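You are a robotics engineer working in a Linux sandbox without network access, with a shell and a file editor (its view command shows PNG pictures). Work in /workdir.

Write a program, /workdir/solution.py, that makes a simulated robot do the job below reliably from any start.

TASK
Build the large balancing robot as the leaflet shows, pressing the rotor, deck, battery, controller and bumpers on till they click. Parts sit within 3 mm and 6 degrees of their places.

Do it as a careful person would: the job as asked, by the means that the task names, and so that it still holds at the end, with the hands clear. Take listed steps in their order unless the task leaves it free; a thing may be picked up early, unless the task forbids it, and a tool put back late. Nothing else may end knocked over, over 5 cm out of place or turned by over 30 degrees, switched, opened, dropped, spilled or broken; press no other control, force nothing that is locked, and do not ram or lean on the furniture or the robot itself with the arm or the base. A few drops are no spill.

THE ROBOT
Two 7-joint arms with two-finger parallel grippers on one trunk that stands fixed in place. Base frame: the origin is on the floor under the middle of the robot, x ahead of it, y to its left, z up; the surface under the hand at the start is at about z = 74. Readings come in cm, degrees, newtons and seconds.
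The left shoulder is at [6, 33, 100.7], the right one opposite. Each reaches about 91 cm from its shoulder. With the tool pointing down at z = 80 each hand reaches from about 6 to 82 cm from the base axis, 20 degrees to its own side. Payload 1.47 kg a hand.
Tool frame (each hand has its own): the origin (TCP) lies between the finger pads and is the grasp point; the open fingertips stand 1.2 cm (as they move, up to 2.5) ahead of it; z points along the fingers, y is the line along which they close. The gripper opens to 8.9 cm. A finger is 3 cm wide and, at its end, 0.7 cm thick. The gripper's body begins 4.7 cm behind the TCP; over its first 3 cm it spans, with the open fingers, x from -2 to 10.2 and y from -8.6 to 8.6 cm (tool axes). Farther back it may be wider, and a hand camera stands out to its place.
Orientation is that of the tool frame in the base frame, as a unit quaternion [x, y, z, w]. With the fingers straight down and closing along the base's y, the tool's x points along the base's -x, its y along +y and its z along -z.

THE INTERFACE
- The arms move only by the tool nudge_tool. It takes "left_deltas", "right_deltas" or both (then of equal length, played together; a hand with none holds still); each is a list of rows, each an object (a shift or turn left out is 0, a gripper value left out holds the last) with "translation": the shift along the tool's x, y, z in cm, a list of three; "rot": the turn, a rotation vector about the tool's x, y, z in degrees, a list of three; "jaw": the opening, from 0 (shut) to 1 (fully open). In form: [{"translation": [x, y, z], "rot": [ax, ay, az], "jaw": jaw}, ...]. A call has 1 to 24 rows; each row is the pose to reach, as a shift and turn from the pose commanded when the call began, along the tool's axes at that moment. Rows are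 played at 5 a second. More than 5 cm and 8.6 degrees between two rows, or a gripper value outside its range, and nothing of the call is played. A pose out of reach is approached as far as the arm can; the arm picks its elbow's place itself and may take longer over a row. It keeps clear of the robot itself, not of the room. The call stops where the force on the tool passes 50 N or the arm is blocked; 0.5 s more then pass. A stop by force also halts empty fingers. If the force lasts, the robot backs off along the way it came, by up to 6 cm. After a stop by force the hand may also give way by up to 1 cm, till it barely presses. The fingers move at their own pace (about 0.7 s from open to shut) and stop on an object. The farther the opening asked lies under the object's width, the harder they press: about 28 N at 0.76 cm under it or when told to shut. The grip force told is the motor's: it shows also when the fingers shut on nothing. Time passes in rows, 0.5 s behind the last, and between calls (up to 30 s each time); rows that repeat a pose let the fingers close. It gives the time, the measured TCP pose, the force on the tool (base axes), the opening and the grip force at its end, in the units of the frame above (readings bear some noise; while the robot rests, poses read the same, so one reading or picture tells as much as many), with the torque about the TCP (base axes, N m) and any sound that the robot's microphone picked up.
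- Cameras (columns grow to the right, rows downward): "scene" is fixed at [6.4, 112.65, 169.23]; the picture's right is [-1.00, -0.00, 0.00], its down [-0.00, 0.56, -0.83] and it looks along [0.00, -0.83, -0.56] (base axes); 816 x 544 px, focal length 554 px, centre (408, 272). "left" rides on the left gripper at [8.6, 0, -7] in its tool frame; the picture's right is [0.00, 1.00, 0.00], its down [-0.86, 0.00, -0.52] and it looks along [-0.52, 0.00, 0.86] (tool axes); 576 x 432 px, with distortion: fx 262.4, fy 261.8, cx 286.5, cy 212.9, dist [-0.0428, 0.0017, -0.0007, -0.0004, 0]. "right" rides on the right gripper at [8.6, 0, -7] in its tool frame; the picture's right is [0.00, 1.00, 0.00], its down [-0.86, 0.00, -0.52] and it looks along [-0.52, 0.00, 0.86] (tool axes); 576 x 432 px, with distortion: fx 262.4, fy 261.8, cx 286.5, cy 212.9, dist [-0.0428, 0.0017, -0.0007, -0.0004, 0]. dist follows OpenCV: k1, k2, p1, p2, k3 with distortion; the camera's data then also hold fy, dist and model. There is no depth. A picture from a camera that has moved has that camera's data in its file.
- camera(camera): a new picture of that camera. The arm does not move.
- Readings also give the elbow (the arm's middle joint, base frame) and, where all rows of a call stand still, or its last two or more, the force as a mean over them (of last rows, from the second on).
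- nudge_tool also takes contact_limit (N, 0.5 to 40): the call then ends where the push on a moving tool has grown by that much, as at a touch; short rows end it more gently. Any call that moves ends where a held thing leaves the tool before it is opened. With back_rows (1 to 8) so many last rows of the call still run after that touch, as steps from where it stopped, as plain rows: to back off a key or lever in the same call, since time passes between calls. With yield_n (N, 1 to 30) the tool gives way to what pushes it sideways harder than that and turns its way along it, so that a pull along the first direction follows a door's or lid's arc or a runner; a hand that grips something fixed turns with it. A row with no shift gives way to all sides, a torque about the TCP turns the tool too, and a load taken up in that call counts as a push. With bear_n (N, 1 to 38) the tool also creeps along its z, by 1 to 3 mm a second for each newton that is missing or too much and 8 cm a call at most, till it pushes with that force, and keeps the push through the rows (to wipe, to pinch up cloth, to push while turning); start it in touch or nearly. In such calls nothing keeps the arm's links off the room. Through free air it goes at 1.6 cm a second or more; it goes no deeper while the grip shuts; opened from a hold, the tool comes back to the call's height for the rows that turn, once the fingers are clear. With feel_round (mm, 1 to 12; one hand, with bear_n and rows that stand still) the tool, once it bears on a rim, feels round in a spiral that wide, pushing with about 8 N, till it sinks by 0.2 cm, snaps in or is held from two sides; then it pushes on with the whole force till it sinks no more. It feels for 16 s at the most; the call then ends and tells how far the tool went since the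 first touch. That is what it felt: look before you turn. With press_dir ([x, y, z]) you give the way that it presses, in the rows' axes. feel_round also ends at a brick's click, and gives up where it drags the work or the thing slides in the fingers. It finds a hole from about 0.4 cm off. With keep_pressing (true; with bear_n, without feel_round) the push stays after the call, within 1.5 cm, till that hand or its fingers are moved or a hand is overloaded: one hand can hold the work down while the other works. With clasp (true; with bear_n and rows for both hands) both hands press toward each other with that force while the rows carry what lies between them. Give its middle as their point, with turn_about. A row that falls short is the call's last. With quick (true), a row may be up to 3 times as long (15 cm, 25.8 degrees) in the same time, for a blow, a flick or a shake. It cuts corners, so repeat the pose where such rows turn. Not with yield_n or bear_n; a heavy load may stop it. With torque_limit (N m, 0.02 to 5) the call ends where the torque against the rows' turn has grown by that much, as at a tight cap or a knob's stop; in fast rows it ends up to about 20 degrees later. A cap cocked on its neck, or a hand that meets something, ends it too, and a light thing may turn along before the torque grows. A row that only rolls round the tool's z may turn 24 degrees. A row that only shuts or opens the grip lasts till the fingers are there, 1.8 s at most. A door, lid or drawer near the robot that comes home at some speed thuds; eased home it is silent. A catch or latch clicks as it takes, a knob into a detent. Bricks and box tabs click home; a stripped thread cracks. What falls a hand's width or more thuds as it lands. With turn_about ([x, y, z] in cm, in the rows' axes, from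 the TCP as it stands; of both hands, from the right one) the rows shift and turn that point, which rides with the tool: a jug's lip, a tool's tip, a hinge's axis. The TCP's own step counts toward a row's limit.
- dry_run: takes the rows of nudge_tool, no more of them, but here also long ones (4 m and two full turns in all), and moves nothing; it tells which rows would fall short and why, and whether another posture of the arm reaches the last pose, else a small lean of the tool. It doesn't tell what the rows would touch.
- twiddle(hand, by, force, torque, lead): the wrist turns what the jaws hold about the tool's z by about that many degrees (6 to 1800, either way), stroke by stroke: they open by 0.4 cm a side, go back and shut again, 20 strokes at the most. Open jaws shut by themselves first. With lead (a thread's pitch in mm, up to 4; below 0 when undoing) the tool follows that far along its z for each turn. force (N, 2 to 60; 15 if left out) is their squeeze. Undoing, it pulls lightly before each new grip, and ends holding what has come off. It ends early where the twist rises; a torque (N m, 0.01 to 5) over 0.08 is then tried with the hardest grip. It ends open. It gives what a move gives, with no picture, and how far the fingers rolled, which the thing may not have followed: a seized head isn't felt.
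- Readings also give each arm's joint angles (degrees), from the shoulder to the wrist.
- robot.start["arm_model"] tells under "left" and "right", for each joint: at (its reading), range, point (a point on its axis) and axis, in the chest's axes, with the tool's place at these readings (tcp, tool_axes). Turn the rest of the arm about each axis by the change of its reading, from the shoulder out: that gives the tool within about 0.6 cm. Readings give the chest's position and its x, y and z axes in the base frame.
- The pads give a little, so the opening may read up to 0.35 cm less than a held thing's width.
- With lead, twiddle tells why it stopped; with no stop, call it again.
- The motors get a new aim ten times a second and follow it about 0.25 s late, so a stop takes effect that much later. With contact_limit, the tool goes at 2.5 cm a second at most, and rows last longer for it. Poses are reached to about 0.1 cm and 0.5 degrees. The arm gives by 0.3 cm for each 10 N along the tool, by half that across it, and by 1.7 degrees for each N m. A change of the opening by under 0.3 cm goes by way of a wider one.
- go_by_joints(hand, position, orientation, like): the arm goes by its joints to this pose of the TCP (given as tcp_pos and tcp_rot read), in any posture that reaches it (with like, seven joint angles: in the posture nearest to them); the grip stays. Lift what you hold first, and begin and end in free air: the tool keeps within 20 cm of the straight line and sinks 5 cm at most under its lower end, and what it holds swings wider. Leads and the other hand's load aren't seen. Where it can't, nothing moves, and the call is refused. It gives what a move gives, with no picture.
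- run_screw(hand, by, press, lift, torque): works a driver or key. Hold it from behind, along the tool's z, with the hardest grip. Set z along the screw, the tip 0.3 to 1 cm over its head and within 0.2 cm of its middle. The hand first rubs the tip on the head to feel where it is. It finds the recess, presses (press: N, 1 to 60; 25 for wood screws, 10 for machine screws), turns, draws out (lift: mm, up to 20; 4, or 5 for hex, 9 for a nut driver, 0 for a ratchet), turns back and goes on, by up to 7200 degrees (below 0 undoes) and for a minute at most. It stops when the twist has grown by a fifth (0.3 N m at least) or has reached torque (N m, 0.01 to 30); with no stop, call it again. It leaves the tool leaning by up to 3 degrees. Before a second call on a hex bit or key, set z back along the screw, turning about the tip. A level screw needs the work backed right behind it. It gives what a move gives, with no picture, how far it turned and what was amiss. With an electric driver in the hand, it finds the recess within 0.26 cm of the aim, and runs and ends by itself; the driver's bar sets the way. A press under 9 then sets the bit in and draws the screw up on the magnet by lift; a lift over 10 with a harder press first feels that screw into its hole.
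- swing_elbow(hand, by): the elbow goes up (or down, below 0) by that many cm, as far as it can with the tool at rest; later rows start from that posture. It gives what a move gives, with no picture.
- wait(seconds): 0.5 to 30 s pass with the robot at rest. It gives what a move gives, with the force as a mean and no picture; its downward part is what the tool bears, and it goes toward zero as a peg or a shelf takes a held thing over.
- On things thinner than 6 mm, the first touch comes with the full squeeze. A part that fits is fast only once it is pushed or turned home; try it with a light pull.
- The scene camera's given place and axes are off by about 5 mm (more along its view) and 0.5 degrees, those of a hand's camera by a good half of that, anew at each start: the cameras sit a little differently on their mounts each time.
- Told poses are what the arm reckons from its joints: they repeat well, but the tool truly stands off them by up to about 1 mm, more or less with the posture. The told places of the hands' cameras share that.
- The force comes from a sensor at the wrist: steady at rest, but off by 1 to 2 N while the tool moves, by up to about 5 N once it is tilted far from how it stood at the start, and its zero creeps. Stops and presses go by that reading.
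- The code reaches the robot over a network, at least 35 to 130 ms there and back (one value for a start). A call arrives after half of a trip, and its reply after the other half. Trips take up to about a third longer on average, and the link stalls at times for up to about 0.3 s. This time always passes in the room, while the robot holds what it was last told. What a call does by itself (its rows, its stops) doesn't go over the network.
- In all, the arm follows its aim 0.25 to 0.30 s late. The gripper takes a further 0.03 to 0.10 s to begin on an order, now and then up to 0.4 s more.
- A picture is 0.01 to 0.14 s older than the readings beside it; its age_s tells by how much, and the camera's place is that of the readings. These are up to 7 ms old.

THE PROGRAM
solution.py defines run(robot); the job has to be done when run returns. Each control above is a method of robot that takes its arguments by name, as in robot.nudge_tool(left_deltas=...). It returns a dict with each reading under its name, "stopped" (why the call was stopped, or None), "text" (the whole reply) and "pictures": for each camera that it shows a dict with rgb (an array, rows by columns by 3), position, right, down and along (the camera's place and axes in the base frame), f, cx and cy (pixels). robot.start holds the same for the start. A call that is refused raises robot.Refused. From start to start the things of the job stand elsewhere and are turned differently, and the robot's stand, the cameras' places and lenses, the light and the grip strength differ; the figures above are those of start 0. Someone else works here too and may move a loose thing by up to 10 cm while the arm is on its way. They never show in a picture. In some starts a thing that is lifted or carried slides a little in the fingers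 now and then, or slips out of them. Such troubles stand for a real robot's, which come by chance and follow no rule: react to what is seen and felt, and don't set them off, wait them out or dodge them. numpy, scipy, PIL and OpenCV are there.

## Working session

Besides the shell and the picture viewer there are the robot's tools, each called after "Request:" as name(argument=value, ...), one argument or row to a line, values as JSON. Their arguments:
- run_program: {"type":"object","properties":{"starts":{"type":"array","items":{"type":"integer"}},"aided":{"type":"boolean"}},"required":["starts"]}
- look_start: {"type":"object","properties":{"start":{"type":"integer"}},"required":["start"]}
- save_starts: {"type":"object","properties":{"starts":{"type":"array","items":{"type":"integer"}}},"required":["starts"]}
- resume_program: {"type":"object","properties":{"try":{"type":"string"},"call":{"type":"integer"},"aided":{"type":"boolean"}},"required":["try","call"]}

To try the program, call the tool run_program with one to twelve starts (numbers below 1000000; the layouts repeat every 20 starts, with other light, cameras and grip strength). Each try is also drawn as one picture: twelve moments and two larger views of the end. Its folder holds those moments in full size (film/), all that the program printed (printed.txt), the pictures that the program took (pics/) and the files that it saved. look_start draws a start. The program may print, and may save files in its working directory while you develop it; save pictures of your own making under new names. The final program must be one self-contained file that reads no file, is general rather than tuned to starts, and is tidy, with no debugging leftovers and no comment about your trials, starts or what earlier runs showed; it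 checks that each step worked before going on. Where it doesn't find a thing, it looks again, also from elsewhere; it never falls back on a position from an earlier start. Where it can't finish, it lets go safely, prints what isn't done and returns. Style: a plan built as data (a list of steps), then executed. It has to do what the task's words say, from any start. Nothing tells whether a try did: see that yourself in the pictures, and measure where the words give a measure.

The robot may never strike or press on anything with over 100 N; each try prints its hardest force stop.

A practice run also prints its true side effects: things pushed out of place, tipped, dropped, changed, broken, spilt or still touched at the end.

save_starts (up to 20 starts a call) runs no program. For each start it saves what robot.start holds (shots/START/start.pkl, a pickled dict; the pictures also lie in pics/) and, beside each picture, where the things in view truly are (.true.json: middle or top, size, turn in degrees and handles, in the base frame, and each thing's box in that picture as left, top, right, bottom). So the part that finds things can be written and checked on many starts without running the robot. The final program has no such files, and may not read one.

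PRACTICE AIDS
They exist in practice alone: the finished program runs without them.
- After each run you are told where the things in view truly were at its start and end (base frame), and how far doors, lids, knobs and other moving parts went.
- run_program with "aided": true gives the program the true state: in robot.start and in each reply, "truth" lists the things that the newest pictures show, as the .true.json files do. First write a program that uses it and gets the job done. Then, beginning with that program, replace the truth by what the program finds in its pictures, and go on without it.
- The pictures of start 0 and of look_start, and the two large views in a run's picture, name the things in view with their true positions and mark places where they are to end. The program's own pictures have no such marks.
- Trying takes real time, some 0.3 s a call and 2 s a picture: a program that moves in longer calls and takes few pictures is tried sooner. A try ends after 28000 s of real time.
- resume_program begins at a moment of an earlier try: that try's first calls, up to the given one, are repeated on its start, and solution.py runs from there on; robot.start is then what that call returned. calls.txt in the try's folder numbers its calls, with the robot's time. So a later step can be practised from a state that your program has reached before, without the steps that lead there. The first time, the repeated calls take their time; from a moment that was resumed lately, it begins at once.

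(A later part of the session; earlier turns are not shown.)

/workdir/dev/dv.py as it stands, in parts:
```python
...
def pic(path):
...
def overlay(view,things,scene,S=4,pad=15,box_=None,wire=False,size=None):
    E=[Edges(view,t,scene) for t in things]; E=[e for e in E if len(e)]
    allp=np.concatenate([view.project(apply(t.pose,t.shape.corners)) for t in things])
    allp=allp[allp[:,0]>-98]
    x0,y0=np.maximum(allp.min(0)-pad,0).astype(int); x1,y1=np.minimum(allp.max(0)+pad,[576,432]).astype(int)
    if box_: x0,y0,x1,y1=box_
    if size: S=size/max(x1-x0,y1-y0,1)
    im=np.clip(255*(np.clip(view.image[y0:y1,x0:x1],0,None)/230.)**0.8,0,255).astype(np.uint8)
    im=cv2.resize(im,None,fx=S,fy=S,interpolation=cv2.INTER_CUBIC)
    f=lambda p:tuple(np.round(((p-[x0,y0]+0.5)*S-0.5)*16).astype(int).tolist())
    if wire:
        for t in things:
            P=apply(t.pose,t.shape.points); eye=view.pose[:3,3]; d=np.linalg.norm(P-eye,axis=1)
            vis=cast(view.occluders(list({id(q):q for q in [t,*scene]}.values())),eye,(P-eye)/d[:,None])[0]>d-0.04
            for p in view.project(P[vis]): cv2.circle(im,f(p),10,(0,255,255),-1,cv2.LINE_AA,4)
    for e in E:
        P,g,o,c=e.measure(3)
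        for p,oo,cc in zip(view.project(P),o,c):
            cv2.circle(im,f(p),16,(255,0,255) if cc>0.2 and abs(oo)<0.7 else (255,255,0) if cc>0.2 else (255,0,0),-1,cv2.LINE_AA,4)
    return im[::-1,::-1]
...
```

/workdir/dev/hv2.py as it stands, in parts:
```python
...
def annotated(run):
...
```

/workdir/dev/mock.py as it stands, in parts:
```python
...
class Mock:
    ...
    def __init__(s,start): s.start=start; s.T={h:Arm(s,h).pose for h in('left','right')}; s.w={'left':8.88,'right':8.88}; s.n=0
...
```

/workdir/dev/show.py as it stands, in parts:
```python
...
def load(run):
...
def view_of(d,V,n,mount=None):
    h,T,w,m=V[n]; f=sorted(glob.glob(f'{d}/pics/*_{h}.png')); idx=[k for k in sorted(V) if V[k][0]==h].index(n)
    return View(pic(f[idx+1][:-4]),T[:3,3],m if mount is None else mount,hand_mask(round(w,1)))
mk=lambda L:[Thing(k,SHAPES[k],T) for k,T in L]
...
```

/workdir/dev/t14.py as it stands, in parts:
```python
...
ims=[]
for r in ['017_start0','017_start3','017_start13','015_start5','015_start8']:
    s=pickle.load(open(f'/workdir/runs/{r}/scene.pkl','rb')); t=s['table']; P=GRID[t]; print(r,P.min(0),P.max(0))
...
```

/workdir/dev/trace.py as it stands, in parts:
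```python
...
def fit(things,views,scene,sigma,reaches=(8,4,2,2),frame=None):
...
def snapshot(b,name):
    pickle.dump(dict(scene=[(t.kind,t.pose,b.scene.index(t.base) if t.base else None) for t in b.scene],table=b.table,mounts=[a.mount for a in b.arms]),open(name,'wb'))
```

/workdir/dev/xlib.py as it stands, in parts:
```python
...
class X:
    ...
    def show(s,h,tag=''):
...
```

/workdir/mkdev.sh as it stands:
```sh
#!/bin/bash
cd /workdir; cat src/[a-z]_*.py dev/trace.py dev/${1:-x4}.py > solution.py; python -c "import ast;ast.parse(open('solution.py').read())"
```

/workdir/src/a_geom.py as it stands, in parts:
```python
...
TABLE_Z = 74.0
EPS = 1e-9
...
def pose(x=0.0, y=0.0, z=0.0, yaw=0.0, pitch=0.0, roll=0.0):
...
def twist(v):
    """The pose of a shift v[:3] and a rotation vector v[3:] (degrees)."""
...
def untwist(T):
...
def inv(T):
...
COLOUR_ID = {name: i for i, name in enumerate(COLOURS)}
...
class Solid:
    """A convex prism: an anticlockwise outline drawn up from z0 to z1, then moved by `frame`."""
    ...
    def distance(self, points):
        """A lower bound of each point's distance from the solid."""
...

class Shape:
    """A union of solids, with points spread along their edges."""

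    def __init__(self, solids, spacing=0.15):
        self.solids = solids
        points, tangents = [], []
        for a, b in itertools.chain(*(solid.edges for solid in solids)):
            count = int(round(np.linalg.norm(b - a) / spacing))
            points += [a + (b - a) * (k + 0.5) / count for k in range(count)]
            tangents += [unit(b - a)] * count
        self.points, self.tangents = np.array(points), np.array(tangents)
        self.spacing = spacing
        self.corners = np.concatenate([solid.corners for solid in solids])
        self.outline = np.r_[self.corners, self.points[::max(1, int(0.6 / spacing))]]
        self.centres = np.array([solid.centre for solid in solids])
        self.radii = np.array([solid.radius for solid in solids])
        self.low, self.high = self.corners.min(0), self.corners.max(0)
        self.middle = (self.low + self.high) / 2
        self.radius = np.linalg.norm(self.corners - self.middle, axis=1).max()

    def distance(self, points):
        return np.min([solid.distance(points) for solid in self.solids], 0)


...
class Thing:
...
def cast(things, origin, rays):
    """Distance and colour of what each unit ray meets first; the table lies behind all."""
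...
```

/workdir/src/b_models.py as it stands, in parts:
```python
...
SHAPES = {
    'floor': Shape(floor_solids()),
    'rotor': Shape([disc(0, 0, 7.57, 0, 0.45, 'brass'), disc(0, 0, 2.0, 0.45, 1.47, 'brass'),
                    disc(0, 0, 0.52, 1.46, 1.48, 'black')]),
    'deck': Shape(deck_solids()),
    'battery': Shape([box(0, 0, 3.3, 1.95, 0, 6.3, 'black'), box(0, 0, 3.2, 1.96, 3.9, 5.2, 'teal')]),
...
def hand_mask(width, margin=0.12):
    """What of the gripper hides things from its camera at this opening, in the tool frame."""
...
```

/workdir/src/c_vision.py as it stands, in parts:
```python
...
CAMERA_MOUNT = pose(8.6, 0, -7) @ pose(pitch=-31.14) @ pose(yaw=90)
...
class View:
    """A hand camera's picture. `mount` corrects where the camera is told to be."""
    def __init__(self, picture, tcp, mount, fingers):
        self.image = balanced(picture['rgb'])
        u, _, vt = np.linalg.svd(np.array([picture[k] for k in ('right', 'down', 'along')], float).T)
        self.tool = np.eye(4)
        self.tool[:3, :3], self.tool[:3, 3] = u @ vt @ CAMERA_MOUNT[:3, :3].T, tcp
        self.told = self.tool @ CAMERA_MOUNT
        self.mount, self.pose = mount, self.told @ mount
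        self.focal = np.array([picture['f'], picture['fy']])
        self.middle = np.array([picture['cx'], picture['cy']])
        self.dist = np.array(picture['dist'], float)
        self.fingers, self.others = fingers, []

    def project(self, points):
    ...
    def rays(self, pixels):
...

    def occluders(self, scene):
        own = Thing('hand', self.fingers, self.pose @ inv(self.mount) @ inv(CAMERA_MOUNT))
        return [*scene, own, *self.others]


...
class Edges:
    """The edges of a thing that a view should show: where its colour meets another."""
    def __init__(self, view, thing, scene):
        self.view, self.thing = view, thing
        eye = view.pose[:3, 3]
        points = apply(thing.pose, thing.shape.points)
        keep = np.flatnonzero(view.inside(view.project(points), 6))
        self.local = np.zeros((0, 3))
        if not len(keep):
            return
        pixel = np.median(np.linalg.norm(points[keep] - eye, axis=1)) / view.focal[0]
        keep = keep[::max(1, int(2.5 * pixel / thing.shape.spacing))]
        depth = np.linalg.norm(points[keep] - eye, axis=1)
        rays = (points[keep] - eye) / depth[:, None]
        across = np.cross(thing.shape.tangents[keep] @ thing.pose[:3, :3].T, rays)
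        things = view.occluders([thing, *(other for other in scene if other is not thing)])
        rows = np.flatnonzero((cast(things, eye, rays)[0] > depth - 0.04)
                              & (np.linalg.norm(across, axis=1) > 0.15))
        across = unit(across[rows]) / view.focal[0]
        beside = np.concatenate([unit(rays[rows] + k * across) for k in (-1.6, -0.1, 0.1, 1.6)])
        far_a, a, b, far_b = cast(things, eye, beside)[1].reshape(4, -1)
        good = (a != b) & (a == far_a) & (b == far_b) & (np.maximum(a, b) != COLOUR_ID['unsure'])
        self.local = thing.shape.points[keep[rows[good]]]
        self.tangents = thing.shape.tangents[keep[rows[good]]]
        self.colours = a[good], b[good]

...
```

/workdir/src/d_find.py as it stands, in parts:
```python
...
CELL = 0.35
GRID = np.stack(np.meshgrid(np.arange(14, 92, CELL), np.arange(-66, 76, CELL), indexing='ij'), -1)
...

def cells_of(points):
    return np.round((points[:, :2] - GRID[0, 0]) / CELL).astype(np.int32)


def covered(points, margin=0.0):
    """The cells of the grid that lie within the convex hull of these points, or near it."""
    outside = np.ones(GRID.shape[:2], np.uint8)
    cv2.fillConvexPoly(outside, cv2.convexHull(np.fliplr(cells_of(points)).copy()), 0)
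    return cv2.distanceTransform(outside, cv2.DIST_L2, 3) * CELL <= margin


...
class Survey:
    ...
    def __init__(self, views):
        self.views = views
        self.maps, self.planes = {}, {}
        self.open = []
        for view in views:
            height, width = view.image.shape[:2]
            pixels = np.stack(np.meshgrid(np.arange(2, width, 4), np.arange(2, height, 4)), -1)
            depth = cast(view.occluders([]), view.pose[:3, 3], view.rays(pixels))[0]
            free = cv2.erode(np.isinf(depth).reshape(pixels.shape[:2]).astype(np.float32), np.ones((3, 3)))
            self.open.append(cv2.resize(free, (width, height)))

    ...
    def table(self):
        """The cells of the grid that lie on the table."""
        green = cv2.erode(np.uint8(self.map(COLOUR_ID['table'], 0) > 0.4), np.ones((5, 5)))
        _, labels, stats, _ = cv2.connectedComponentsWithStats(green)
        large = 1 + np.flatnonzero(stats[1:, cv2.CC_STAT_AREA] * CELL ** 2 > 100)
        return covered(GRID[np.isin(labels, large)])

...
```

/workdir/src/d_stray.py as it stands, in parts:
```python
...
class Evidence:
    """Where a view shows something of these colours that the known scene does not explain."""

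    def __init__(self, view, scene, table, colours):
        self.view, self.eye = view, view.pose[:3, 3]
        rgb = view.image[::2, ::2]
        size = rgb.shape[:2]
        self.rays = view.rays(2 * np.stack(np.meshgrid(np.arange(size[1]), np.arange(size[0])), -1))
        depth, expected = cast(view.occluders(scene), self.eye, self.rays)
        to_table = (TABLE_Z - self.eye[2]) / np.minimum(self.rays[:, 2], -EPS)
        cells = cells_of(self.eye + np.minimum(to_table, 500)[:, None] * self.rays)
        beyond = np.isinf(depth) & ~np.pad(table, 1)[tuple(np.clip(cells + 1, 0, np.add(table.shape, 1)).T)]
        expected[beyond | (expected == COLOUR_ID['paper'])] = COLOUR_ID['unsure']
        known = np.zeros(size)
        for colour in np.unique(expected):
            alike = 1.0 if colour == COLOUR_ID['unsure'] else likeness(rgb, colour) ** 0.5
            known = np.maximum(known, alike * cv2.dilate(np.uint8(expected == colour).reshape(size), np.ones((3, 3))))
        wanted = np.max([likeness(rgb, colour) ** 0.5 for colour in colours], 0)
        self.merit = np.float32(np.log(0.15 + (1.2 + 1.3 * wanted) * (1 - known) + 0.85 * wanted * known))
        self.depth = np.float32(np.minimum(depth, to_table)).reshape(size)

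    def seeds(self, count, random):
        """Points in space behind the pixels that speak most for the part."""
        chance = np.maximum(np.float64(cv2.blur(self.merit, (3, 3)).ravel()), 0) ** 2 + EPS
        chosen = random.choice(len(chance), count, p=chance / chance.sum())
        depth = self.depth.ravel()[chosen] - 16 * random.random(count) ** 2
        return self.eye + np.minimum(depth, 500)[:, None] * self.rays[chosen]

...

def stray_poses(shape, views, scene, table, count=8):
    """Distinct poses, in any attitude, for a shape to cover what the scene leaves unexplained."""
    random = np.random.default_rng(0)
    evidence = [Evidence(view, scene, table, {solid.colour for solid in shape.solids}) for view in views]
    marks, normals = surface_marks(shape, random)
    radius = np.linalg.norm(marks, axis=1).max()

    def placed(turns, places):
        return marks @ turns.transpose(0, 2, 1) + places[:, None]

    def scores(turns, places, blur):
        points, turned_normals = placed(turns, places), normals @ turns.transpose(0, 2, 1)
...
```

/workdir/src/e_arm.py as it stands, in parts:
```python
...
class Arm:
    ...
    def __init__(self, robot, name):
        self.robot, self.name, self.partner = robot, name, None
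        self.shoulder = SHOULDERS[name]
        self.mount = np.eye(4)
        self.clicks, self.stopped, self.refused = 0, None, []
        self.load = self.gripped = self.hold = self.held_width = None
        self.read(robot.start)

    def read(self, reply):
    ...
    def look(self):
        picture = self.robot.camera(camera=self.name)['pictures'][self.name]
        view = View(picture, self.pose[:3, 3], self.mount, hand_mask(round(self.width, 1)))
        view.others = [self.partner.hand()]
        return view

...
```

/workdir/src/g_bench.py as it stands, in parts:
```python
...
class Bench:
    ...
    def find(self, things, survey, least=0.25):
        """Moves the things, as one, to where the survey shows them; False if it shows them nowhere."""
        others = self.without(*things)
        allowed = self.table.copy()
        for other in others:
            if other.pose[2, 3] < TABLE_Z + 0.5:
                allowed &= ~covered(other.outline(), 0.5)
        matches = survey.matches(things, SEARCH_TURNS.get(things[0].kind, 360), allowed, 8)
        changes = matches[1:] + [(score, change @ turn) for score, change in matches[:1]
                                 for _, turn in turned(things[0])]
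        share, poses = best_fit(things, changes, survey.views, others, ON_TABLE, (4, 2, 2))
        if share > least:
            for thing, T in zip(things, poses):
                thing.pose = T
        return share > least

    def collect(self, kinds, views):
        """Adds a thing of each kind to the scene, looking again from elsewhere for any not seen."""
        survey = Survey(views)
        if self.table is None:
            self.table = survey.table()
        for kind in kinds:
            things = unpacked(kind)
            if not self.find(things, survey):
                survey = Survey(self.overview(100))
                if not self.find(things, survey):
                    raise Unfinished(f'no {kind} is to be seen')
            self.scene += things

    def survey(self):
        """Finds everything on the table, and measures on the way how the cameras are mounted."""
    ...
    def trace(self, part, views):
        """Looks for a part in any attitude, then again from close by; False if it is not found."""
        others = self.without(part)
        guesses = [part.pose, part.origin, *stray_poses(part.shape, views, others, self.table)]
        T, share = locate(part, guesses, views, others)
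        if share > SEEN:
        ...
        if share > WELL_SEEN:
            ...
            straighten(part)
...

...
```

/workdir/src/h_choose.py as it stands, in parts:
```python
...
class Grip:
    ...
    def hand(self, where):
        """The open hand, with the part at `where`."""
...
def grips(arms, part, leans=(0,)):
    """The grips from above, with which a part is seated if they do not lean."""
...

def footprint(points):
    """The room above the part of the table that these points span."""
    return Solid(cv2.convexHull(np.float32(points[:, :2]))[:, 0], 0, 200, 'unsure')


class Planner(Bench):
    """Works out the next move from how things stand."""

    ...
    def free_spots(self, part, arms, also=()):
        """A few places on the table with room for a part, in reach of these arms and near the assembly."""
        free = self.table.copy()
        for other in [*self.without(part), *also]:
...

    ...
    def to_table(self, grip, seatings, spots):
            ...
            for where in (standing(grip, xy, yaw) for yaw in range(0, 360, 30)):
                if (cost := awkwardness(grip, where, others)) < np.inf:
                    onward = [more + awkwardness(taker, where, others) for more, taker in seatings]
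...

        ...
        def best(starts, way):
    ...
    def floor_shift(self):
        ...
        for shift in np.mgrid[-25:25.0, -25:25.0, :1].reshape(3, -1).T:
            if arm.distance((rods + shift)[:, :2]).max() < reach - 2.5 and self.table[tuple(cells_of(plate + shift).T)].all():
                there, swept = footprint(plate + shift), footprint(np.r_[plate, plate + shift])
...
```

View /workdir/v/m.png

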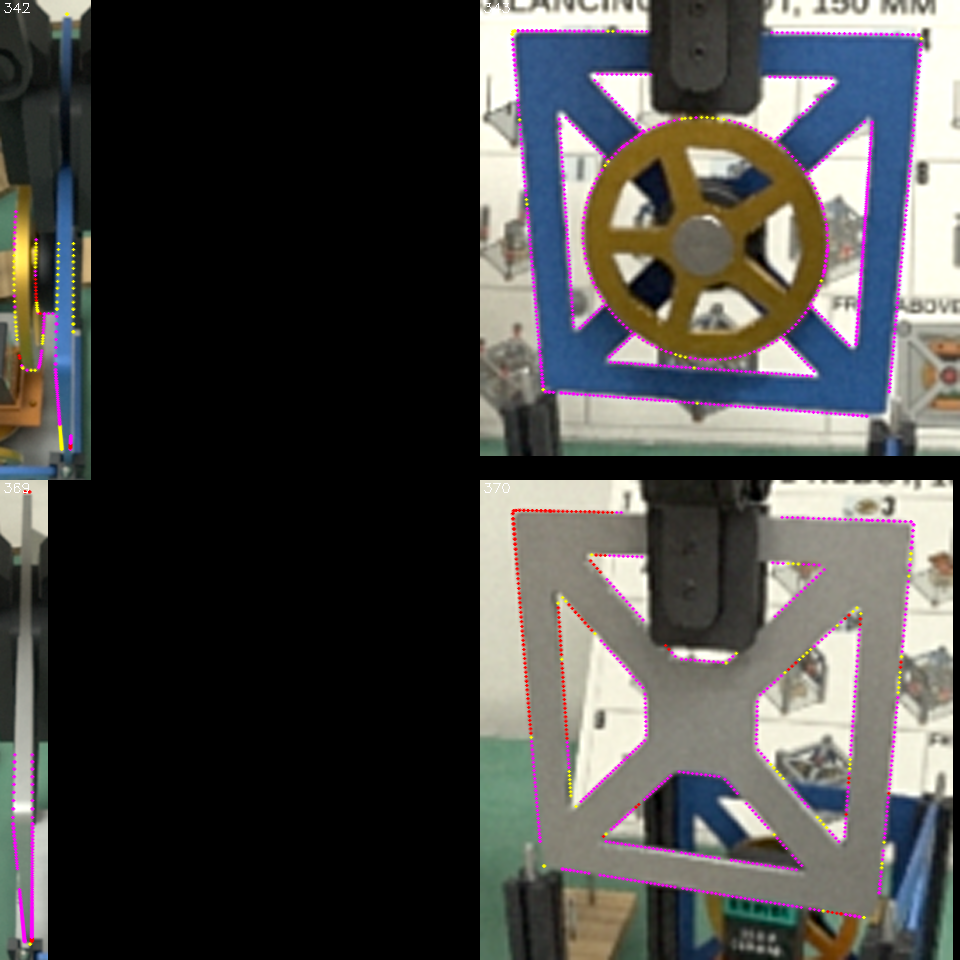

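```bash
cd /workdir; python - <<'E'
import re
def sub(f,a,b,n=1):
    s=open(f).read(); assert s.count(a)>=1,(f,a); open(f,'w').write(s.replace(a,b) if n==0 else s.replace(a,b,n))
sub('src/a_geom.py','''class Shape:
    """A union''','''def footprint(points):
    """The room above the ground that these points span."""
    return Solid(cv2.convexHull(np.float32(points[:, :2]))[:, 0], 0, 200, 'unsure')


class Shape:
    """A union''')
sub('src/h_choose.py','''def footprint(points):
    """The room above the part of the table that these points span."""
    return Solid(cv2.convexHull(np.float32(points[:, :2]))[:, 0], 0, 200, 'unsure')


''','')
sub('src/c_vision.py','''        self.fingers, self.others = fingers, []
''','''        self.fingers, self.others, self.table = fingers, [], None
''')
sub('src/c_vision.py','''    def occluders(self, scene):
        own = Thing('hand', self.fingers, self.pose @ inv(self.mount) @ inv(CAMERA_MOUNT))
        return [*scene, own, *self.others]
''','''    def hands(self):
        return [Thing('hand', self.fingers, self.pose @ inv(self.mount) @ inv(CAMERA_MOUNT)), *self.others]

    def expected(self, scene, rays):
        """Distance and colour of what each ray should meet; what lies beyond the table is not known."""
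        eye = self.pose[:3, 3]
        depth, colour = cast([*scene, *self.hands()], eye, rays)
        to_table = np.minimum((TABLE_Z - eye[2]) / np.minimum(rays[:, 2], -EPS), 500)
        if self.table:
            beyond = self.table.distance(eye + to_table[:, None] * rays) > 0
            colour[np.isinf(depth) & beyond] = COLOUR_ID['unsure']
        return np.minimum(depth, to_table), colour
''')
sub('src/c_vision.py','''        things = view.occluders([thing, *(other for other in scene if other is not thing)])
        rows = np.flatnonzero((cast(things, eye, rays)[0] > depth - 0.04)
''','''        things = [thing, *(other for other in scene if other is not thing)]
        rows = np.flatnonzero((cast(things + view.hands(), eye, rays)[0] > depth - 0.04)
''')
sub('src/c_vision.py','cast(things, eye, beside)[1]','view.expected(things, beside)[1]')
sub('src/d_find.py','view.occluders([])','view.hands()')
sub('src/d_find.py','''        """The cells of the grid that lie on the table."""''','''        """The room above the table."""''')
sub('src/d_find.py','return covered(GRID[np.isin(labels, large)])','return footprint(GRID[np.isin(labels, large)])')
sub('src/d_stray.py','def __init__(self, view, scene, table, colours):','def __init__(self, view, scene, colours):')
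sub('src/d_stray.py','''        depth, expected = cast(view.occluders(scene), self.eye, self.rays)
        to_table = (TABLE_Z - self.eye[2]) / np.minimum(self.rays[:, 2], -EPS)
        cells = cells_of(self.eye + np.minimum(to_table, 500)[:, None] * self.rays)
        beyond = np.isinf(depth) & ~np.pad(table, 1)[tuple(np.clip(cells + 1, 0, np.add(table.shape, 1)).T)]
        expected[beyond | (expected == COLOUR_ID['paper'])] = COLOUR_ID['unsure']
''','''        depth, expected = view.expected(scene, self.rays)
        expected[expected == COLOUR_ID['paper']] = COLOUR_ID['unsure']
''')
sub('src/d_stray.py','np.float32(np.minimum(depth, to_table)).reshape(size)','np.float32(depth).reshape(size)')
sub('src/d_stray.py','np.minimum(depth, 500)[:, None]','depth[:, None]')
sub('src/d_stray.py','def stray_poses(shape, views, scene, table, count=8):','def stray_poses(shape, views, scene, count=8):')
sub('src/d_stray.py','Evidence(view, scene, table, {','Evidence(view, scene, {')
sub('src/e_arm.py','''        view.others = [self.partner.hand()]
''','''        view.others, view.table = [self.partner.hand()], self.table
''')
sub('src/e_arm.py','''        self.mount = np.eye(4)
''','''        self.mount, self.table = np.eye(4), None
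''')
sub('src/g_bench.py','allowed = self.table.copy()','allowed = covered(self.table.corners)')
sub('src/g_bench.py','''        if self.table is None:
            self.table = survey.table()
''','''        if not self.table:
            table = survey.table()
            for user in self, *self.arms, *views:
                user.table = table
''')
sub('src/g_bench.py',', others, self.table)',', others)',0)
sub('src/h_choose.py','free = self.table.copy()','free = covered(self.table.corners)')
sub('src/h_choose.py','self.table[tuple(cells_of(plate + shift).T)].all()','self.table.distance(plate + shift).max() < 0')
sub('src/d_find.py','''def cells_of(points):
    return np.round((points[:, :2] - GRID[0, 0]) / CELL).astype(np.int32)


''','')
sub('src/d_find.py','''    cv2.fillConvexPoly(outside, cv2.convexHull(np.fliplr(cells_of(points)).copy()), 0)
''','''    cells = np.round((points[:, :2] - GRID[0, 0]) / CELL).astype(np.int32)
    cv2.fillConvexPoly(outside, cv2.convexHull(np.fliplr(cells).copy()), 0)
''')
sub('dev/dv.py','view.occluders(list({id(q):q for q in [t,*scene]}.values()))','list({id(q):q for q in [t,*scene]}.values())+view.hands()')
sub('dev/show.py','''    return View(pic(f[idx+1][:-4]),T[:3,3],m if mount is None else mount,hand_mask(round(w,1)))''','''    v=View(pic(f[idx+1][:-4]),T[:3,3],m if mount is None else mount,hand_mask(round(w,1))); v.table=table_of(d); v.n=n; return v
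@functools.cache
def table_of(d):
    t=pickle.load(open(d+'/scene.pkl','rb'))['table']
    return footprint(GRID[t] if t.dtype==bool else t)''')
sub('dev/trace.py','table=b.table,','table=b.table.corners,')
E
grep -n "table" dev/t7.py dev/mock.py dev/t9.py dev/dr.py | cut -c1-200; grep -n "occluders\|cells_of" src/*.py
cd dev; cat > t16.py <<'E'
from hv2 import *
for run in ['017_start3','017_start0','017_start13']:
    print(run)
    for h in annotated(run):
        if 'face' not in h['kind']: continue
        vs=h['v']; tool=vs[0].tool; out=[]
        t=Thing(h['kind'],SHAPES[h['kind']],tool@h['g0'])
        s=fit([t],vs,h['sc']+[t],(0.4,0.05,0.4,0.03,4,0.05),(4,2,2),tool); H=inv(tool)@t.pose
        a=untwist(H@inv(h['g0']))
        t2=replace(t); s2=fit([t2],vs[:1],h['sc']+[t2],(0.001,0.1,0.001,1,0.01,1),(2,2),tool); H2=inv(tool)@t2.pose
        print(vs[0].n,h['kind'][:5],'%.2f'%s,a,'| own %.2f %d'%(s2,len(Edges(vs[0],t2,h['sc']))),untwist(H2@inv(h['g0']))[[1,3,5]],'foot y %.3f'%(H2[1,3]),'g0',untwist(h['g0'])[:2])
E
python t16.py
```

```text
dev/t7.py:8:        d=pickle.load(open(f[-1],'rb')); b.scene=[Thing(k,SHAPES[k],T) for k,T,_ in d['scene']]; b.table=d['table']
dev/t7.py:12:        b.table=(GRID[...,0]>x0)&(np.abs(GRID[...,1]-5)<58)
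dev/mock.py:30:    b0=bench(st); m=Mock(b0.arms[0].robot.start); b=Builder(m); b.scene,b.table,b.floor=b0.scene,b0.table,b0.floor; m.b=b; m.seat=None
dev/t9.py:4:table=pickle.load(open(d+'/scene.pkl','rb'))['table']
dev/t9.py:9:    t.pose,sh=locate(t,stray_poses(t.shape,vs,sc,table),vs,sc)
017_start3
295 drive 0.83 [ 0.056  0.054  0.083 -0.016  0.088  0.01 ] | own 0.77 247 [ 0.079 -0.237 -0.325] foot y 0.089 g0 [ 0.017 -0.041]
298 drive 0.85 [ 0.101  0.057  0.091 -0.011 -0.267  0.012] | own 0.72 207 [ 0.084 -0.351 -0.365] foot y 0.119 g0 [ 0.017 -0.041]
339 drive 0.82 [ 0.067  0.003  0.033  0.039 -0.007  0.045] | own 0.88 207 [ 0.046  0.67  -0.118] foot y -0.002 g0 [-0.     0.097]
342 drive 0.84 [0.004 0.015 0.066 0.05  0.198 0.062] | own 0.92 187 [ 0.042  0.651 -0.007] foot y -0.002 g0 [-0.     0.097]
365 plain 0.88 [-0.268  0.058  0.101 -0.028 -0.081  0.008] | own 0.95 187 [ 0.072 -0.128 -0.147] foot y 0.069 g0 [ 0.022 -0.028]
369 plain 0.87 [-0.261  0.052  0.093  0.002 -0.124  0.018] | own 0.91 203 [ 0.051 -0.007  0.029] foot y 0.024 g0 [ 0.022 -0.028]
393 plain 0.87 [-0.305  0.058 -0.049 -0.007  0.239  0.004] | own 0.88 199 [ 0.06  -0.029 -0.032] foot y 0.049 g0 [ 0.035 -0.017]
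396 plain 0.90 [-0.256  0.054  0.073 -0.014 -0.072  0.006] | own 0.91 190 [ 0.019 -0.033  0.338] foot y 0.009 g0 [ 0.035 -0.017]
017_start0
230 drive 0.87 [ 0.015 -0.001  0.041  0.     0.003 -0.019] | own 0.90 193 [ 0.005 -0.013 -0.079] foot y 0.012 g0 [0.105 0.004]
233 drive 0.89 [ 0.039  0.001  0.061  0.003 -0.156 -0.023] | own 0.80 535 [ 0.036 -0.007 -0.397] foot y 0.041 g0 [0.105 0.004]
274 drive 0.88 [ 0.334  0.004  0.078  0.076  0.156 -0.048] | own 0.79 230 [ 0.009  0.552 -0.004] foot y -0.059 g0 [-0.091  0.05 ]
278 drive 0.88 [ 0.339 -0.002  0.139  0.079  0.144 -0.037] | own 0.74 233 [ 0.013  0.485 -0.071] foot y -0.041 g0 [-0.091  0.05 ]
302 plain 0.81 [-0.23   0.001  0.176  0.025 -0.076 -0.028] | own 0.91 193 [ 0.051  0.109 -0.513] foot y 0.028 g0 [-0.135 -0.004]
306 plain 0.84 [-0.25  -0.005  0.23   0.018  0.085 -0.002] | own 0.81 462 [ 0.054  0.062 -0.598] foot y 0.040 g0 [-0.135 -0.004]
329 plain 0.88 [-0.145 -0.001 -0.031  0.002 -0.437  0.002] | own 0.88 163 [-0.019  0.021  0.19 ] foot y -0.070 g0 [-0.112 -0.046]
332 plain 0.89 [-0.254 -0.009  0.079 -0.041  0.24  -0.012] | own 0.90 505 [ 0.03  -0.194 -0.473] foot y 0.021 g0 [-0.112 -0.046]
017_start13
237 drive 0.81 [-0.084  0.059  0.115 -0.007  0.247  0.071] | own 0.83 291 [ 0.01  -0.249  0.516] foot y 0.012 g0 [-0.056 -0.051]
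241 drive 0.85 [-0.072  0.069  0.099  0.01   0.202 -0.025] | own 0.87 428 [ 0.087  0.074 -0.175] foot y 0.021 g0 [-0.056 -0.051]
281 drive 0.79 [-0.056  0.023  0.024  0.025  0.315  0.038] | own 0.73 376 [ 0.047  0.251 -0.076] foot y 0.017 g0 [-0.019  0.024]
284 drive 0.76 [-0.029  0.035  0.021  0.033  0.217 -0.027] | own 0.73 426 [ 0.118  0.613 -0.657] foot y 0.010 g0 [-0.019  0.024]
307 plain 0.56 [-0.746 -0.017  1.376  0.038  3.374  0.021] | own 0.74 239 [-0.005  0.225 -0.029] foot y 0.040 g0 [-0.035  0.088]
310 plain 0.76 [-0.43  -0.02   0.048  0.035  0.67   0.038] | own 0.85 279 [ 0.059  0.599 -0.113] foot y 0.032 g0 [-0.035  0.088]
335 plain 0.71 [-0.294  0.034  0.165  0.057 -0.222  0.053] | own 0.85 278 [ 0.051  0.443 -0.008] foot y -0.056 g0 [ 0.017 -0.021]
338 plain 0.71 [-0.296  0.039  0.122  0.04  -0.156  0.073] | own 0.69 268 [ 0.053  0.402 -0.027] foot y -0.045 g0 [ 0.017 -0.021]
```

```bash
cd /workdir; cat > dev/ed.py <<'E'
def sub(f,a,b,n=1):
    f='/workdir/'+f; s=open(f).read(); assert s.count(a)>=1,(f,a); assert n==0 or s.count(a)==n,(f,a,s.count(a)); open(f,'w').write(s.replace(a,b))
E
cd dev; python - <<'E'
from ed import sub
sub('src/c_vision.py','''what lies beyond the table is not known."""''','''the room beyond the table is mostly pale."""''')
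sub('src/c_vision.py',"colour[np.isinf(depth) & beyond] = COLOUR_ID['unsure']","colour[np.isinf(depth) & beyond] = COLOUR_ID['pale']")
import re
for f in ['a_geom','b_models','d_stray']: sub(f'src/{f}.py',"'paper'","'pale'",0)
sub('dev/t7.py',"b.table=d['table']","b.table=footprint(GRID[d['table']] if d['table'].dtype==bool else d['table'])")
sub('dev/t7.py',"b.table=(GRID[...,0]>x0)&(np.abs(GRID[...,1]-5)<58)","b.table=footprint(GRID[(GRID[...,0]>x0)&(np.abs(GRID[...,1]-5)<58)])")
E
cat > t16.py <<'E'
from hv2 import *
def squared(h):
    kind=h['kind']; best=None
    for g in grips([None],Thing(kind,SHAPES[kind],np.eye(4))):
        off=untwist(h['g0']@g.tool)
        if best is None or np.abs(off[3:]).max()<best[0]: best=np.abs(off[3:]).max(),twist(off*[1,0,1,0,1,0])@inv(g.tool)
    return best[1]
if __name__=='__main__':
  for run in ['017_start3','017_start0','017_start13']:
    print(run)
    for h in annotated(run):
        if 'face' not in h['kind']: continue
        vs=h['v']; tool=vs[0].tool; out=[]; g0=squared(h)
        t=Thing(h['kind'],SHAPES[h['kind']],tool@g0)
        s=fit([t],vs,h['sc']+[t],(0.4,0.05,0.4,0.05,4,0.05),(4,2,2),tool); H=inv(tool)@t.pose
        a=untwist(H@inv(g0))
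        print(vs[0].n,h['kind'][:5],'%.2f'%s,a,'foot',H[:3,3]-g0[:3,3],h['true'])
E
python t16.py
```

```text
017_start3
295 drive 0.86 [ 0.084  0.044  0.109  0.044 -0.062  0.007] foot [0.07  0.034 0.109] (array([ 0.118,  0.011, -0.049]), 0.7447804687294792)
298 drive 0.85 [ 0.089  0.049  0.104  0.028 -0.23   0.007] foot [0.039 0.043 0.104] (array([ 0.087,  0.019, -0.003]), -0.25068352896057233)
339 drive 0.89 [0.053 0.035 0.051 0.093 0.048 0.051] foot [0.063 0.015 0.051] (array([ 0.109, -0.052, -0.06 ]), -0.13354246461314837)
342 drive 0.89 [0.005 0.038 0.073 0.081 0.15  0.045] foot [0.038 0.021 0.073] (array([ 0.094,  0.006, -0.024]), -0.6224644329135152)
365 plain 0.91 [-0.279  0.05   0.093  0.018  0.037  0.021] foot [-0.272  0.047  0.093] (array([-0.192,  0.055, -0.032]), -0.21938648489319276)
369 plain 0.85 [-0.264  0.046  0.095  0.079 -0.068  0.023] foot [-0.277  0.031  0.095] (array([-0.236,  0.044, -0.094]), -0.5542492013059546)
393 plain 0.91 [-0.27   0.047  0.112  0.026  0.094 -0.01 ] foot [-0.252  0.042  0.111] (array([-0.168,  0.035, -0.074]), -0.16399349669134158)
396 plain 0.87 [-0.241  0.043  0.09   0.02  -0.097  0.005] foot [-0.26   0.039  0.091] (array([-0.236,  0.065, -0.064]), -0.18190191957197388)
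017_start0
230 drive 0.91 [ 0.035  0.021  0.052  0.013 -0.066 -0.013] foot [0.021 0.018 0.052] (array([ 0.075, -0.015, -0.051]), -0.2890477409820296)
233 drive 0.91 [ 0.048  0.028  0.066  0.013 -0.21   0.006] foot [0.003 0.025 0.067] (array([ 0.028,  0.003, -0.026]), -0.21088041439267113)
274 drive 0.91 [0.342 0.022 0.075 0.024 0.109 0.005] foot [0.366 0.017 0.075] (array([ 0.398, -0.069, -0.05 ]), -0.06694814719528991)
278 drive 0.89 [0.344 0.02  0.139 0.02  0.106 0.005] foot [0.367 0.016 0.139] (array([ 0.393, -0.027,  0.021]), -0.062200838093092195)
302 plain 0.85 [-0.23   0.023  0.159  0.057 -0.035 -0.023] foot [-0.237  0.012  0.159] (array([-0.14 ,  0.049, -0.039]), -0.21943703572824397)
306 plain 0.82 [-0.236  0.029  0.219  0.003  0.053 -0.105] foot [-0.226  0.028  0.219] (array([-0.159, -0.017, -0.051]), -0.2710282543787107)
329 plain 0.87 [-0.268  0.028  0.063  0.039  0.075 -0.012] foot [-0.253  0.02   0.064] (array([-0.163,  0.112, -0.061]), -0.35270598819093973)
332 plain 0.89 [-0.264  0.022  0.059  0.017  0.262 -0.07 ] foot [-0.214  0.019  0.059] (array([-0.121,  0.085, -0.049]), 0.7007553347942503)
017_start13
237 drive 0.79 [-0.05   0.048  0.145  0.092  0.128  0.169] foot [-0.022  0.028  0.145] (array([ 0.103, -0.08 ,  0.055]), -0.1307276367784372)
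241 drive 0.83 [-0.068  0.059  0.104  0.152  0.269  0.052] foot [-0.011  0.026  0.104] (array([ 0.049, -0.04 ,  0.021]), -0.3275618457967431)
281 drive 0.77 [-0.062  0.044  0.058  0.108  0.238  0.04 ] foot [-0.011  0.021  0.058] (array([0.098, 0.027, 0.024]), -0.22904048802313495)
284 drive 0.78 [-0.009  0.061  0.04   0.114  0.077 -0.006] foot [0.007 0.036 0.04 ] (array([ 0.118,  0.036, -0.016]), -0.2702972936926252)
307 plain 0.86 [-0.349  0.052  0.065  0.04   0.247 -0.006] foot [-0.301  0.044  0.065] (array([-0.245, -0.021,  0.04 ]), 0.7663484199736097)
310 plain 0.80 [-0.341  0.049  0.071  0.081  0.242  0.016] foot [-0.294  0.034  0.071] (array([-0.199,  0.061,  0.01 ]), 0.9009393736964656)
335 plain 0.79 [-0.323  0.024  0.144  0.16  -0.041  0.037] foot [-0.331 -0.007  0.144] (array([-0.176, -0.082,  0.061]), -0.21746775583497618)
338 plain 0.74 [-0.298  0.03   0.126  0.112 -0.113  0.074] foot [-0.319  0.008  0.126] (array([-0.227, -0.109, -0.051]), -0.41509361086591634)
```

```bash
cd /workdir/dev; cat > t17.py <<'E'
from t16 import *
np.set_printoptions(precision=2)
for run in ['017_start3','017_start0','017_start13']:
    print(run); last=None
    for h in annotated(run):
        if 'face' in h['kind'] or h['pick']==last: continue
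        last=h['pick']
        vs=h['v']; tool=vs[0].tool; out=[]; g0=squared(h)
        for sg in (0.1,0.05,0.05,0.1,0.3,0.3),(0.03,0.05,0.3,0.1,0.3,0.3):
            t=Thing(h['kind'],SHAPES[h['kind']],tool@g0)
            s=fit([t],vs,h['sc']+[t],sg,(4,2,2),tool); H=inv(tool)@t.pose
            out.append('%.2f %3d %s pitch %5.2f'%(s,len(Edges(vs[0],t,h['sc'])),' '.join('%5.2f'%q for q in H[:3,3]-g0[:3,3]),untwist(H@inv(g0))[4]))
        print(vs[0].n,'%-6s'%h['kind'][:6],' | '.join(out),'true',h['true'] and h['true'][0])
E
python t17.py
```

```text
017_start3
47 rotor  0.97 111  0.02  0.02  0.03 pitch -0.08 | 0.97 110  0.02  0.02  0.04 pitch -0.08 true [0.1  0.04 0.01]
65 bumper 0.71  37  0.02 -0.03  0.02 pitch  0.02 | 0.72  37 -0.00 -0.03  0.05 pitch -0.00 true [ 0.1   0.06 -0.07]
99 floor  0.75 423 -0.07  0.07  0.04 pitch  0.18 | 0.75 423 -0.07  0.07  0.04 pitch  0.16 true [-0.08  0.06 -0.11]
116 rotor  0.84  93 -0.02  0.03 -0.01 pitch -0.18 | 0.85  93 -0.01  0.03 -0.02 pitch -0.21 true [-0.04 -0.04 -0.08]
137 deck   0.65 125 -0.08  0.03  0.08 pitch -0.06 | 0.65 127 -0.07  0.03  0.06 pitch -0.20 true [-0.04 -0.06 -0.04]
159 batter 0.99  66 -0.05  0.02  0.00 pitch  0.00 | 0.98  66 -0.03  0.02 -0.01 pitch -0.14 true [ 0.02 -0.04 -0.12]
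179 contro 0.60 204  0.02  0.04 -0.00 pitch  0.12 | 0.60 204  0.01  0.04  0.00 pitch  0.13 true [-0.02 -0.09 -0.1 ]
202 post   0.89 122 -0.03  0.04  0.01 pitch  0.01 | 0.91 121  0.01  0.04 -0.10 pitch  0.11 true [ 0.06  0.   -0.13]
225 post   0.94 114 -0.04  0.03  0.08 pitch -0.26 | 0.94 114 -0.05  0.03  0.10 pitch -0.22 true [ 0.12  0.03 -0.05]
246 post   0.92  88 -0.01  0.02  0.06 pitch -0.19 | 0.92  87 -0.02  0.02  0.08 pitch -0.10 true [ 0.04 -0.05 -0.04]
270 post   0.90 110  0.02  0.05  0.01 pitch  0.05 | 0.93 112 -0.01  0.05  0.11 pitch -0.06 true [ 0.19  0.   -0.09]
419 top    0.62 893  0.01  0.01  0.54 pitch -0.06 | 0.62 900  0.01  0.02  0.57 pitch -0.01 true [ 0.   -0.13  0.71]
440 bumper 0.85  37 -0.01  0.02  0.01 pitch  0.01 | 0.85  37 -0.01  0.02  0.01 pitch -0.01 true [ 15.49 -14.2   19.45]
458 bumper 0.71  29 -0.01 -0.05 -0.02 pitch -0.03 | 0.71  31  0.01 -0.06 -0.05 pitch  0.00 true [ -5.   -26.48  19.44]
497 bumper 0.81  39  0.01  0.02  0.03 pitch  0.02 | 0.82  39 -0.01  0.02  0.05 pitch -0.01 true [-7.64 -4.41 19.5 ]
517 bumper 0.80  29 -0.00 -0.02 -0.01 pitch -0.02 | 0.79  29  0.00 -0.03 -0.02 pitch  0.00 true [ 0.02 -0.05 -0.12]
554 bumper 0.74  36 -0.05  0.01  0.02 pitch  0.01 | 0.74  33 -0.01  0.02 -0.02 pitch -0.01 true [-0.09 -0.13 -0.05]
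573 bumper 0.41  16  0.02  0.03 -0.00 pitch -0.00 | 0.36  16  0.00  0.03  0.01 pitch  0.00 true [-0.02  0.03 -0.06]
017_start0
47 rotor  0.91  83  0.02  0.05 -0.02 pitch  0.03 | 0.91  84  0.02  0.05 -0.03 pitch  0.07 true [ 0.03 -0.02 -0.  ]
67 deck   0.73 126 -0.06  0.05  0.05 pitch  0.17 | 0.72 126 -0.05  0.05  0.01 pitch -0.08 true [-0.02 -0.02 -0.13]
89 batter 0.97  69  0.03  0.06  0.01 pitch  0.08 | 0.98  69  0.02  0.06  0.02 pitch  0.14 true [ 0.09 -0.   -0.04]
115 contro 0.76 208 -0.05  0.07  0.01 pitch  0.11 | 0.76 208 -0.02  0.07 -0.02 pitch  0.12 true [ 0.02 -0.05 -0.03]
137 post   0.91 114  0.01  0.03  0.03 pitch -0.14 | 0.91 114 -0.01  0.03  0.06 pitch -0.05 true [ 0.07  0.02 -0.02]
160 post   0.85 102 -0.04  0.00 -0.01 pitch -0.01 | 0.85 102 -0.02  0.00 -0.04 pitch -0.07 true [-0.03 -0.05  1.23]
185 post   0.82 124 -0.02 -0.01 -0.02 pitch  0.02 | 0.82 124 -0.01 -0.01 -0.05 pitch -0.04 true [-0.   -0.06 -0.06]
207 post   0.86 112 -0.02  0.00  0.04 pitch -0.17 | 0.86 112 -0.03  0.00  0.05 pitch -0.13 true [ 0.02  0.02 -0.03]
353 top    0.70 750 -0.02  0.04  0.02 pitch -0.61 | 0.70 750 -0.02  0.04  0.02 pitch -0.59 true [-0.02  0.01  0.07]
373 bumper 0.72  38  0.01  0.01 -0.02 pitch -0.02 | 0.73  38  0.01  0.01 -0.02 pitch  0.01 true [-25.27  14.59  19.39]
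392 bumper 0.82  36 -0.03  0.03 -0.02 pitch -0.02 | 0.83  35 -0.00  0.02 -0.05 pitch -0.00 true [-3.23 29.53 19.77]
411 bumper 0.78  32 -0.04  0.03 -0.01 pitch -0.02 | 0.76  32 -0.00  0.03 -0.05 pitch -0.00 true [ 0.05 -0.01 -0.08]
450 bumper 0.76  38  0.01  0.04 -0.01 pitch -0.01 | 0.76  38  0.00  0.04  0.00 pitch -0.00 true [ 0.06  0.06 -0.01]
475 bumper 0.80  39  0.01 -0.01 -0.01 pitch -0.02 | 0.80  39  0.01 -0.00 -0.01 pitch  0.00 true [ 0.09  0.07 -0.1 ]
494 bumper 0.54  36 -0.00  0.01 -0.00 pitch -0.01 | 0.54  36  0.00  0.01 -0.01 pitch -0.00 true [-0.02  0.02 -0.02]
512 bumper 0.84  32 -0.06  0.04  0.00 pitch -0.01 | 0.82  32 -0.01  0.04 -0.04 pitch -0.02 true [ 0.03  0.03 -0.07]
017_start13
47 bumper 0.91  32  0.01  0.03  0.01 pitch -0.00 | 0.91  32 -0.00  0.02  0.02 pitch -0.01 true [ 0.02  0.09 -0.02]
64 rotor  0.85  98 -0.03  0.03 -0.05 pitch  0.06 | 0.87  97 -0.03  0.03 -0.08 pitch -0.21 true [-0.11  0.08 -0.08]
84 deck   0.76 272  0.00  0.01  0.09 pitch  0.21 | 0.77 271  0.00  0.01  0.10 pitch  0.28 true [ 0.04 -0.08 -0.04]
104 batter 0.86  67 -0.05  0.02  0.03 pitch -0.00 | 0.86  68 -0.05  0.02  0.03 pitch -0.19 true [ 0.08  0.01 -0.14]
124 contro 0.61 222 -0.02  0.03  0.03 pitch  0.00 | 0.61 222 -0.02  0.03  0.02 pitch -0.03 true [ 0.04  0.   -0.07]
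146 post   0.90 120 -0.03  0.02  0.01 pitch -0.02 | 0.90 119 -0.03  0.02  0.01 pitch -0.11 true [0.06 0.06 0.01]
167 post   0.89 120  0.01  0.01  0.00 pitch  0.04 | 0.89 120  0.01  0.01  0.02 pitch  0.03 true [ 0.07 -0.02 -0.05]
189 post   0.87  78  0.01  0.03  0.04 pitch -0.11 | 0.87  78 -0.00  0.03  0.07 pitch -0.01 true [ 0.07 -0.08  0.15]
212 post   0.86 103 -0.05  0.02  0.01 pitch -0.02 | 0.86 103 -0.04  0.02 -0.01 pitch -0.15 true [0.03 0.07 0.04]
358 top    0.69 853 -0.04  0.03  0.03 pitch -0.27 | 0.69 853 -0.04  0.03  0.03 pitch -0.29 true [-0.1   0.09  0.13]
380 bumper 0.76  35  0.04 -0.01  0.00 pitch  0.01 | 0.76  35  0.00 -0.01  0.03 pitch  0.00 true [-0.01 -0.01  0.01]
420 bumper 0.69  29 -0.00  0.04  0.00 pitch -0.00 | 0.70  29  0.00  0.04  0.00 pitch -0.00 true [ 0.09  0.07 -0.01]
459 bumper 0.88  32 -0.00 -0.00 -0.00 pitch -0.01 | 0.88  32  0.00 -0.00 -0.00 pitch -0.00 true [-0.1   0.03 -0.04]
479 bumper 0.45  35  0.03 -0.00  0.01 pitch  0.01 | 0.44  35  0.00  0.00  0.05 pitch -0.00 true [11.28  6.53  5.39]
497 bumper 0.81  35 -0.01  0.02  0.01 pitch  0.00 | 0.80  35 -0.01  0.02 -0.00 pitch -0.01 true [-0.06  0.06 -0.04]
519 bumper 0.58  32 -0.04  0.02 -0.01 pitch -0.02 | 0.57  31 -0.00  0.02 -0.05 pitch -0.01 true [ 6.44 11.28  5.28]
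540 bumper 0.65  31 -0.05  0.01 -0.00 pitch -0.01 | 0.60  32 -0.01  0.01 -0.05 pitch -0.02 true [-11.14   6.53   5.29]
```

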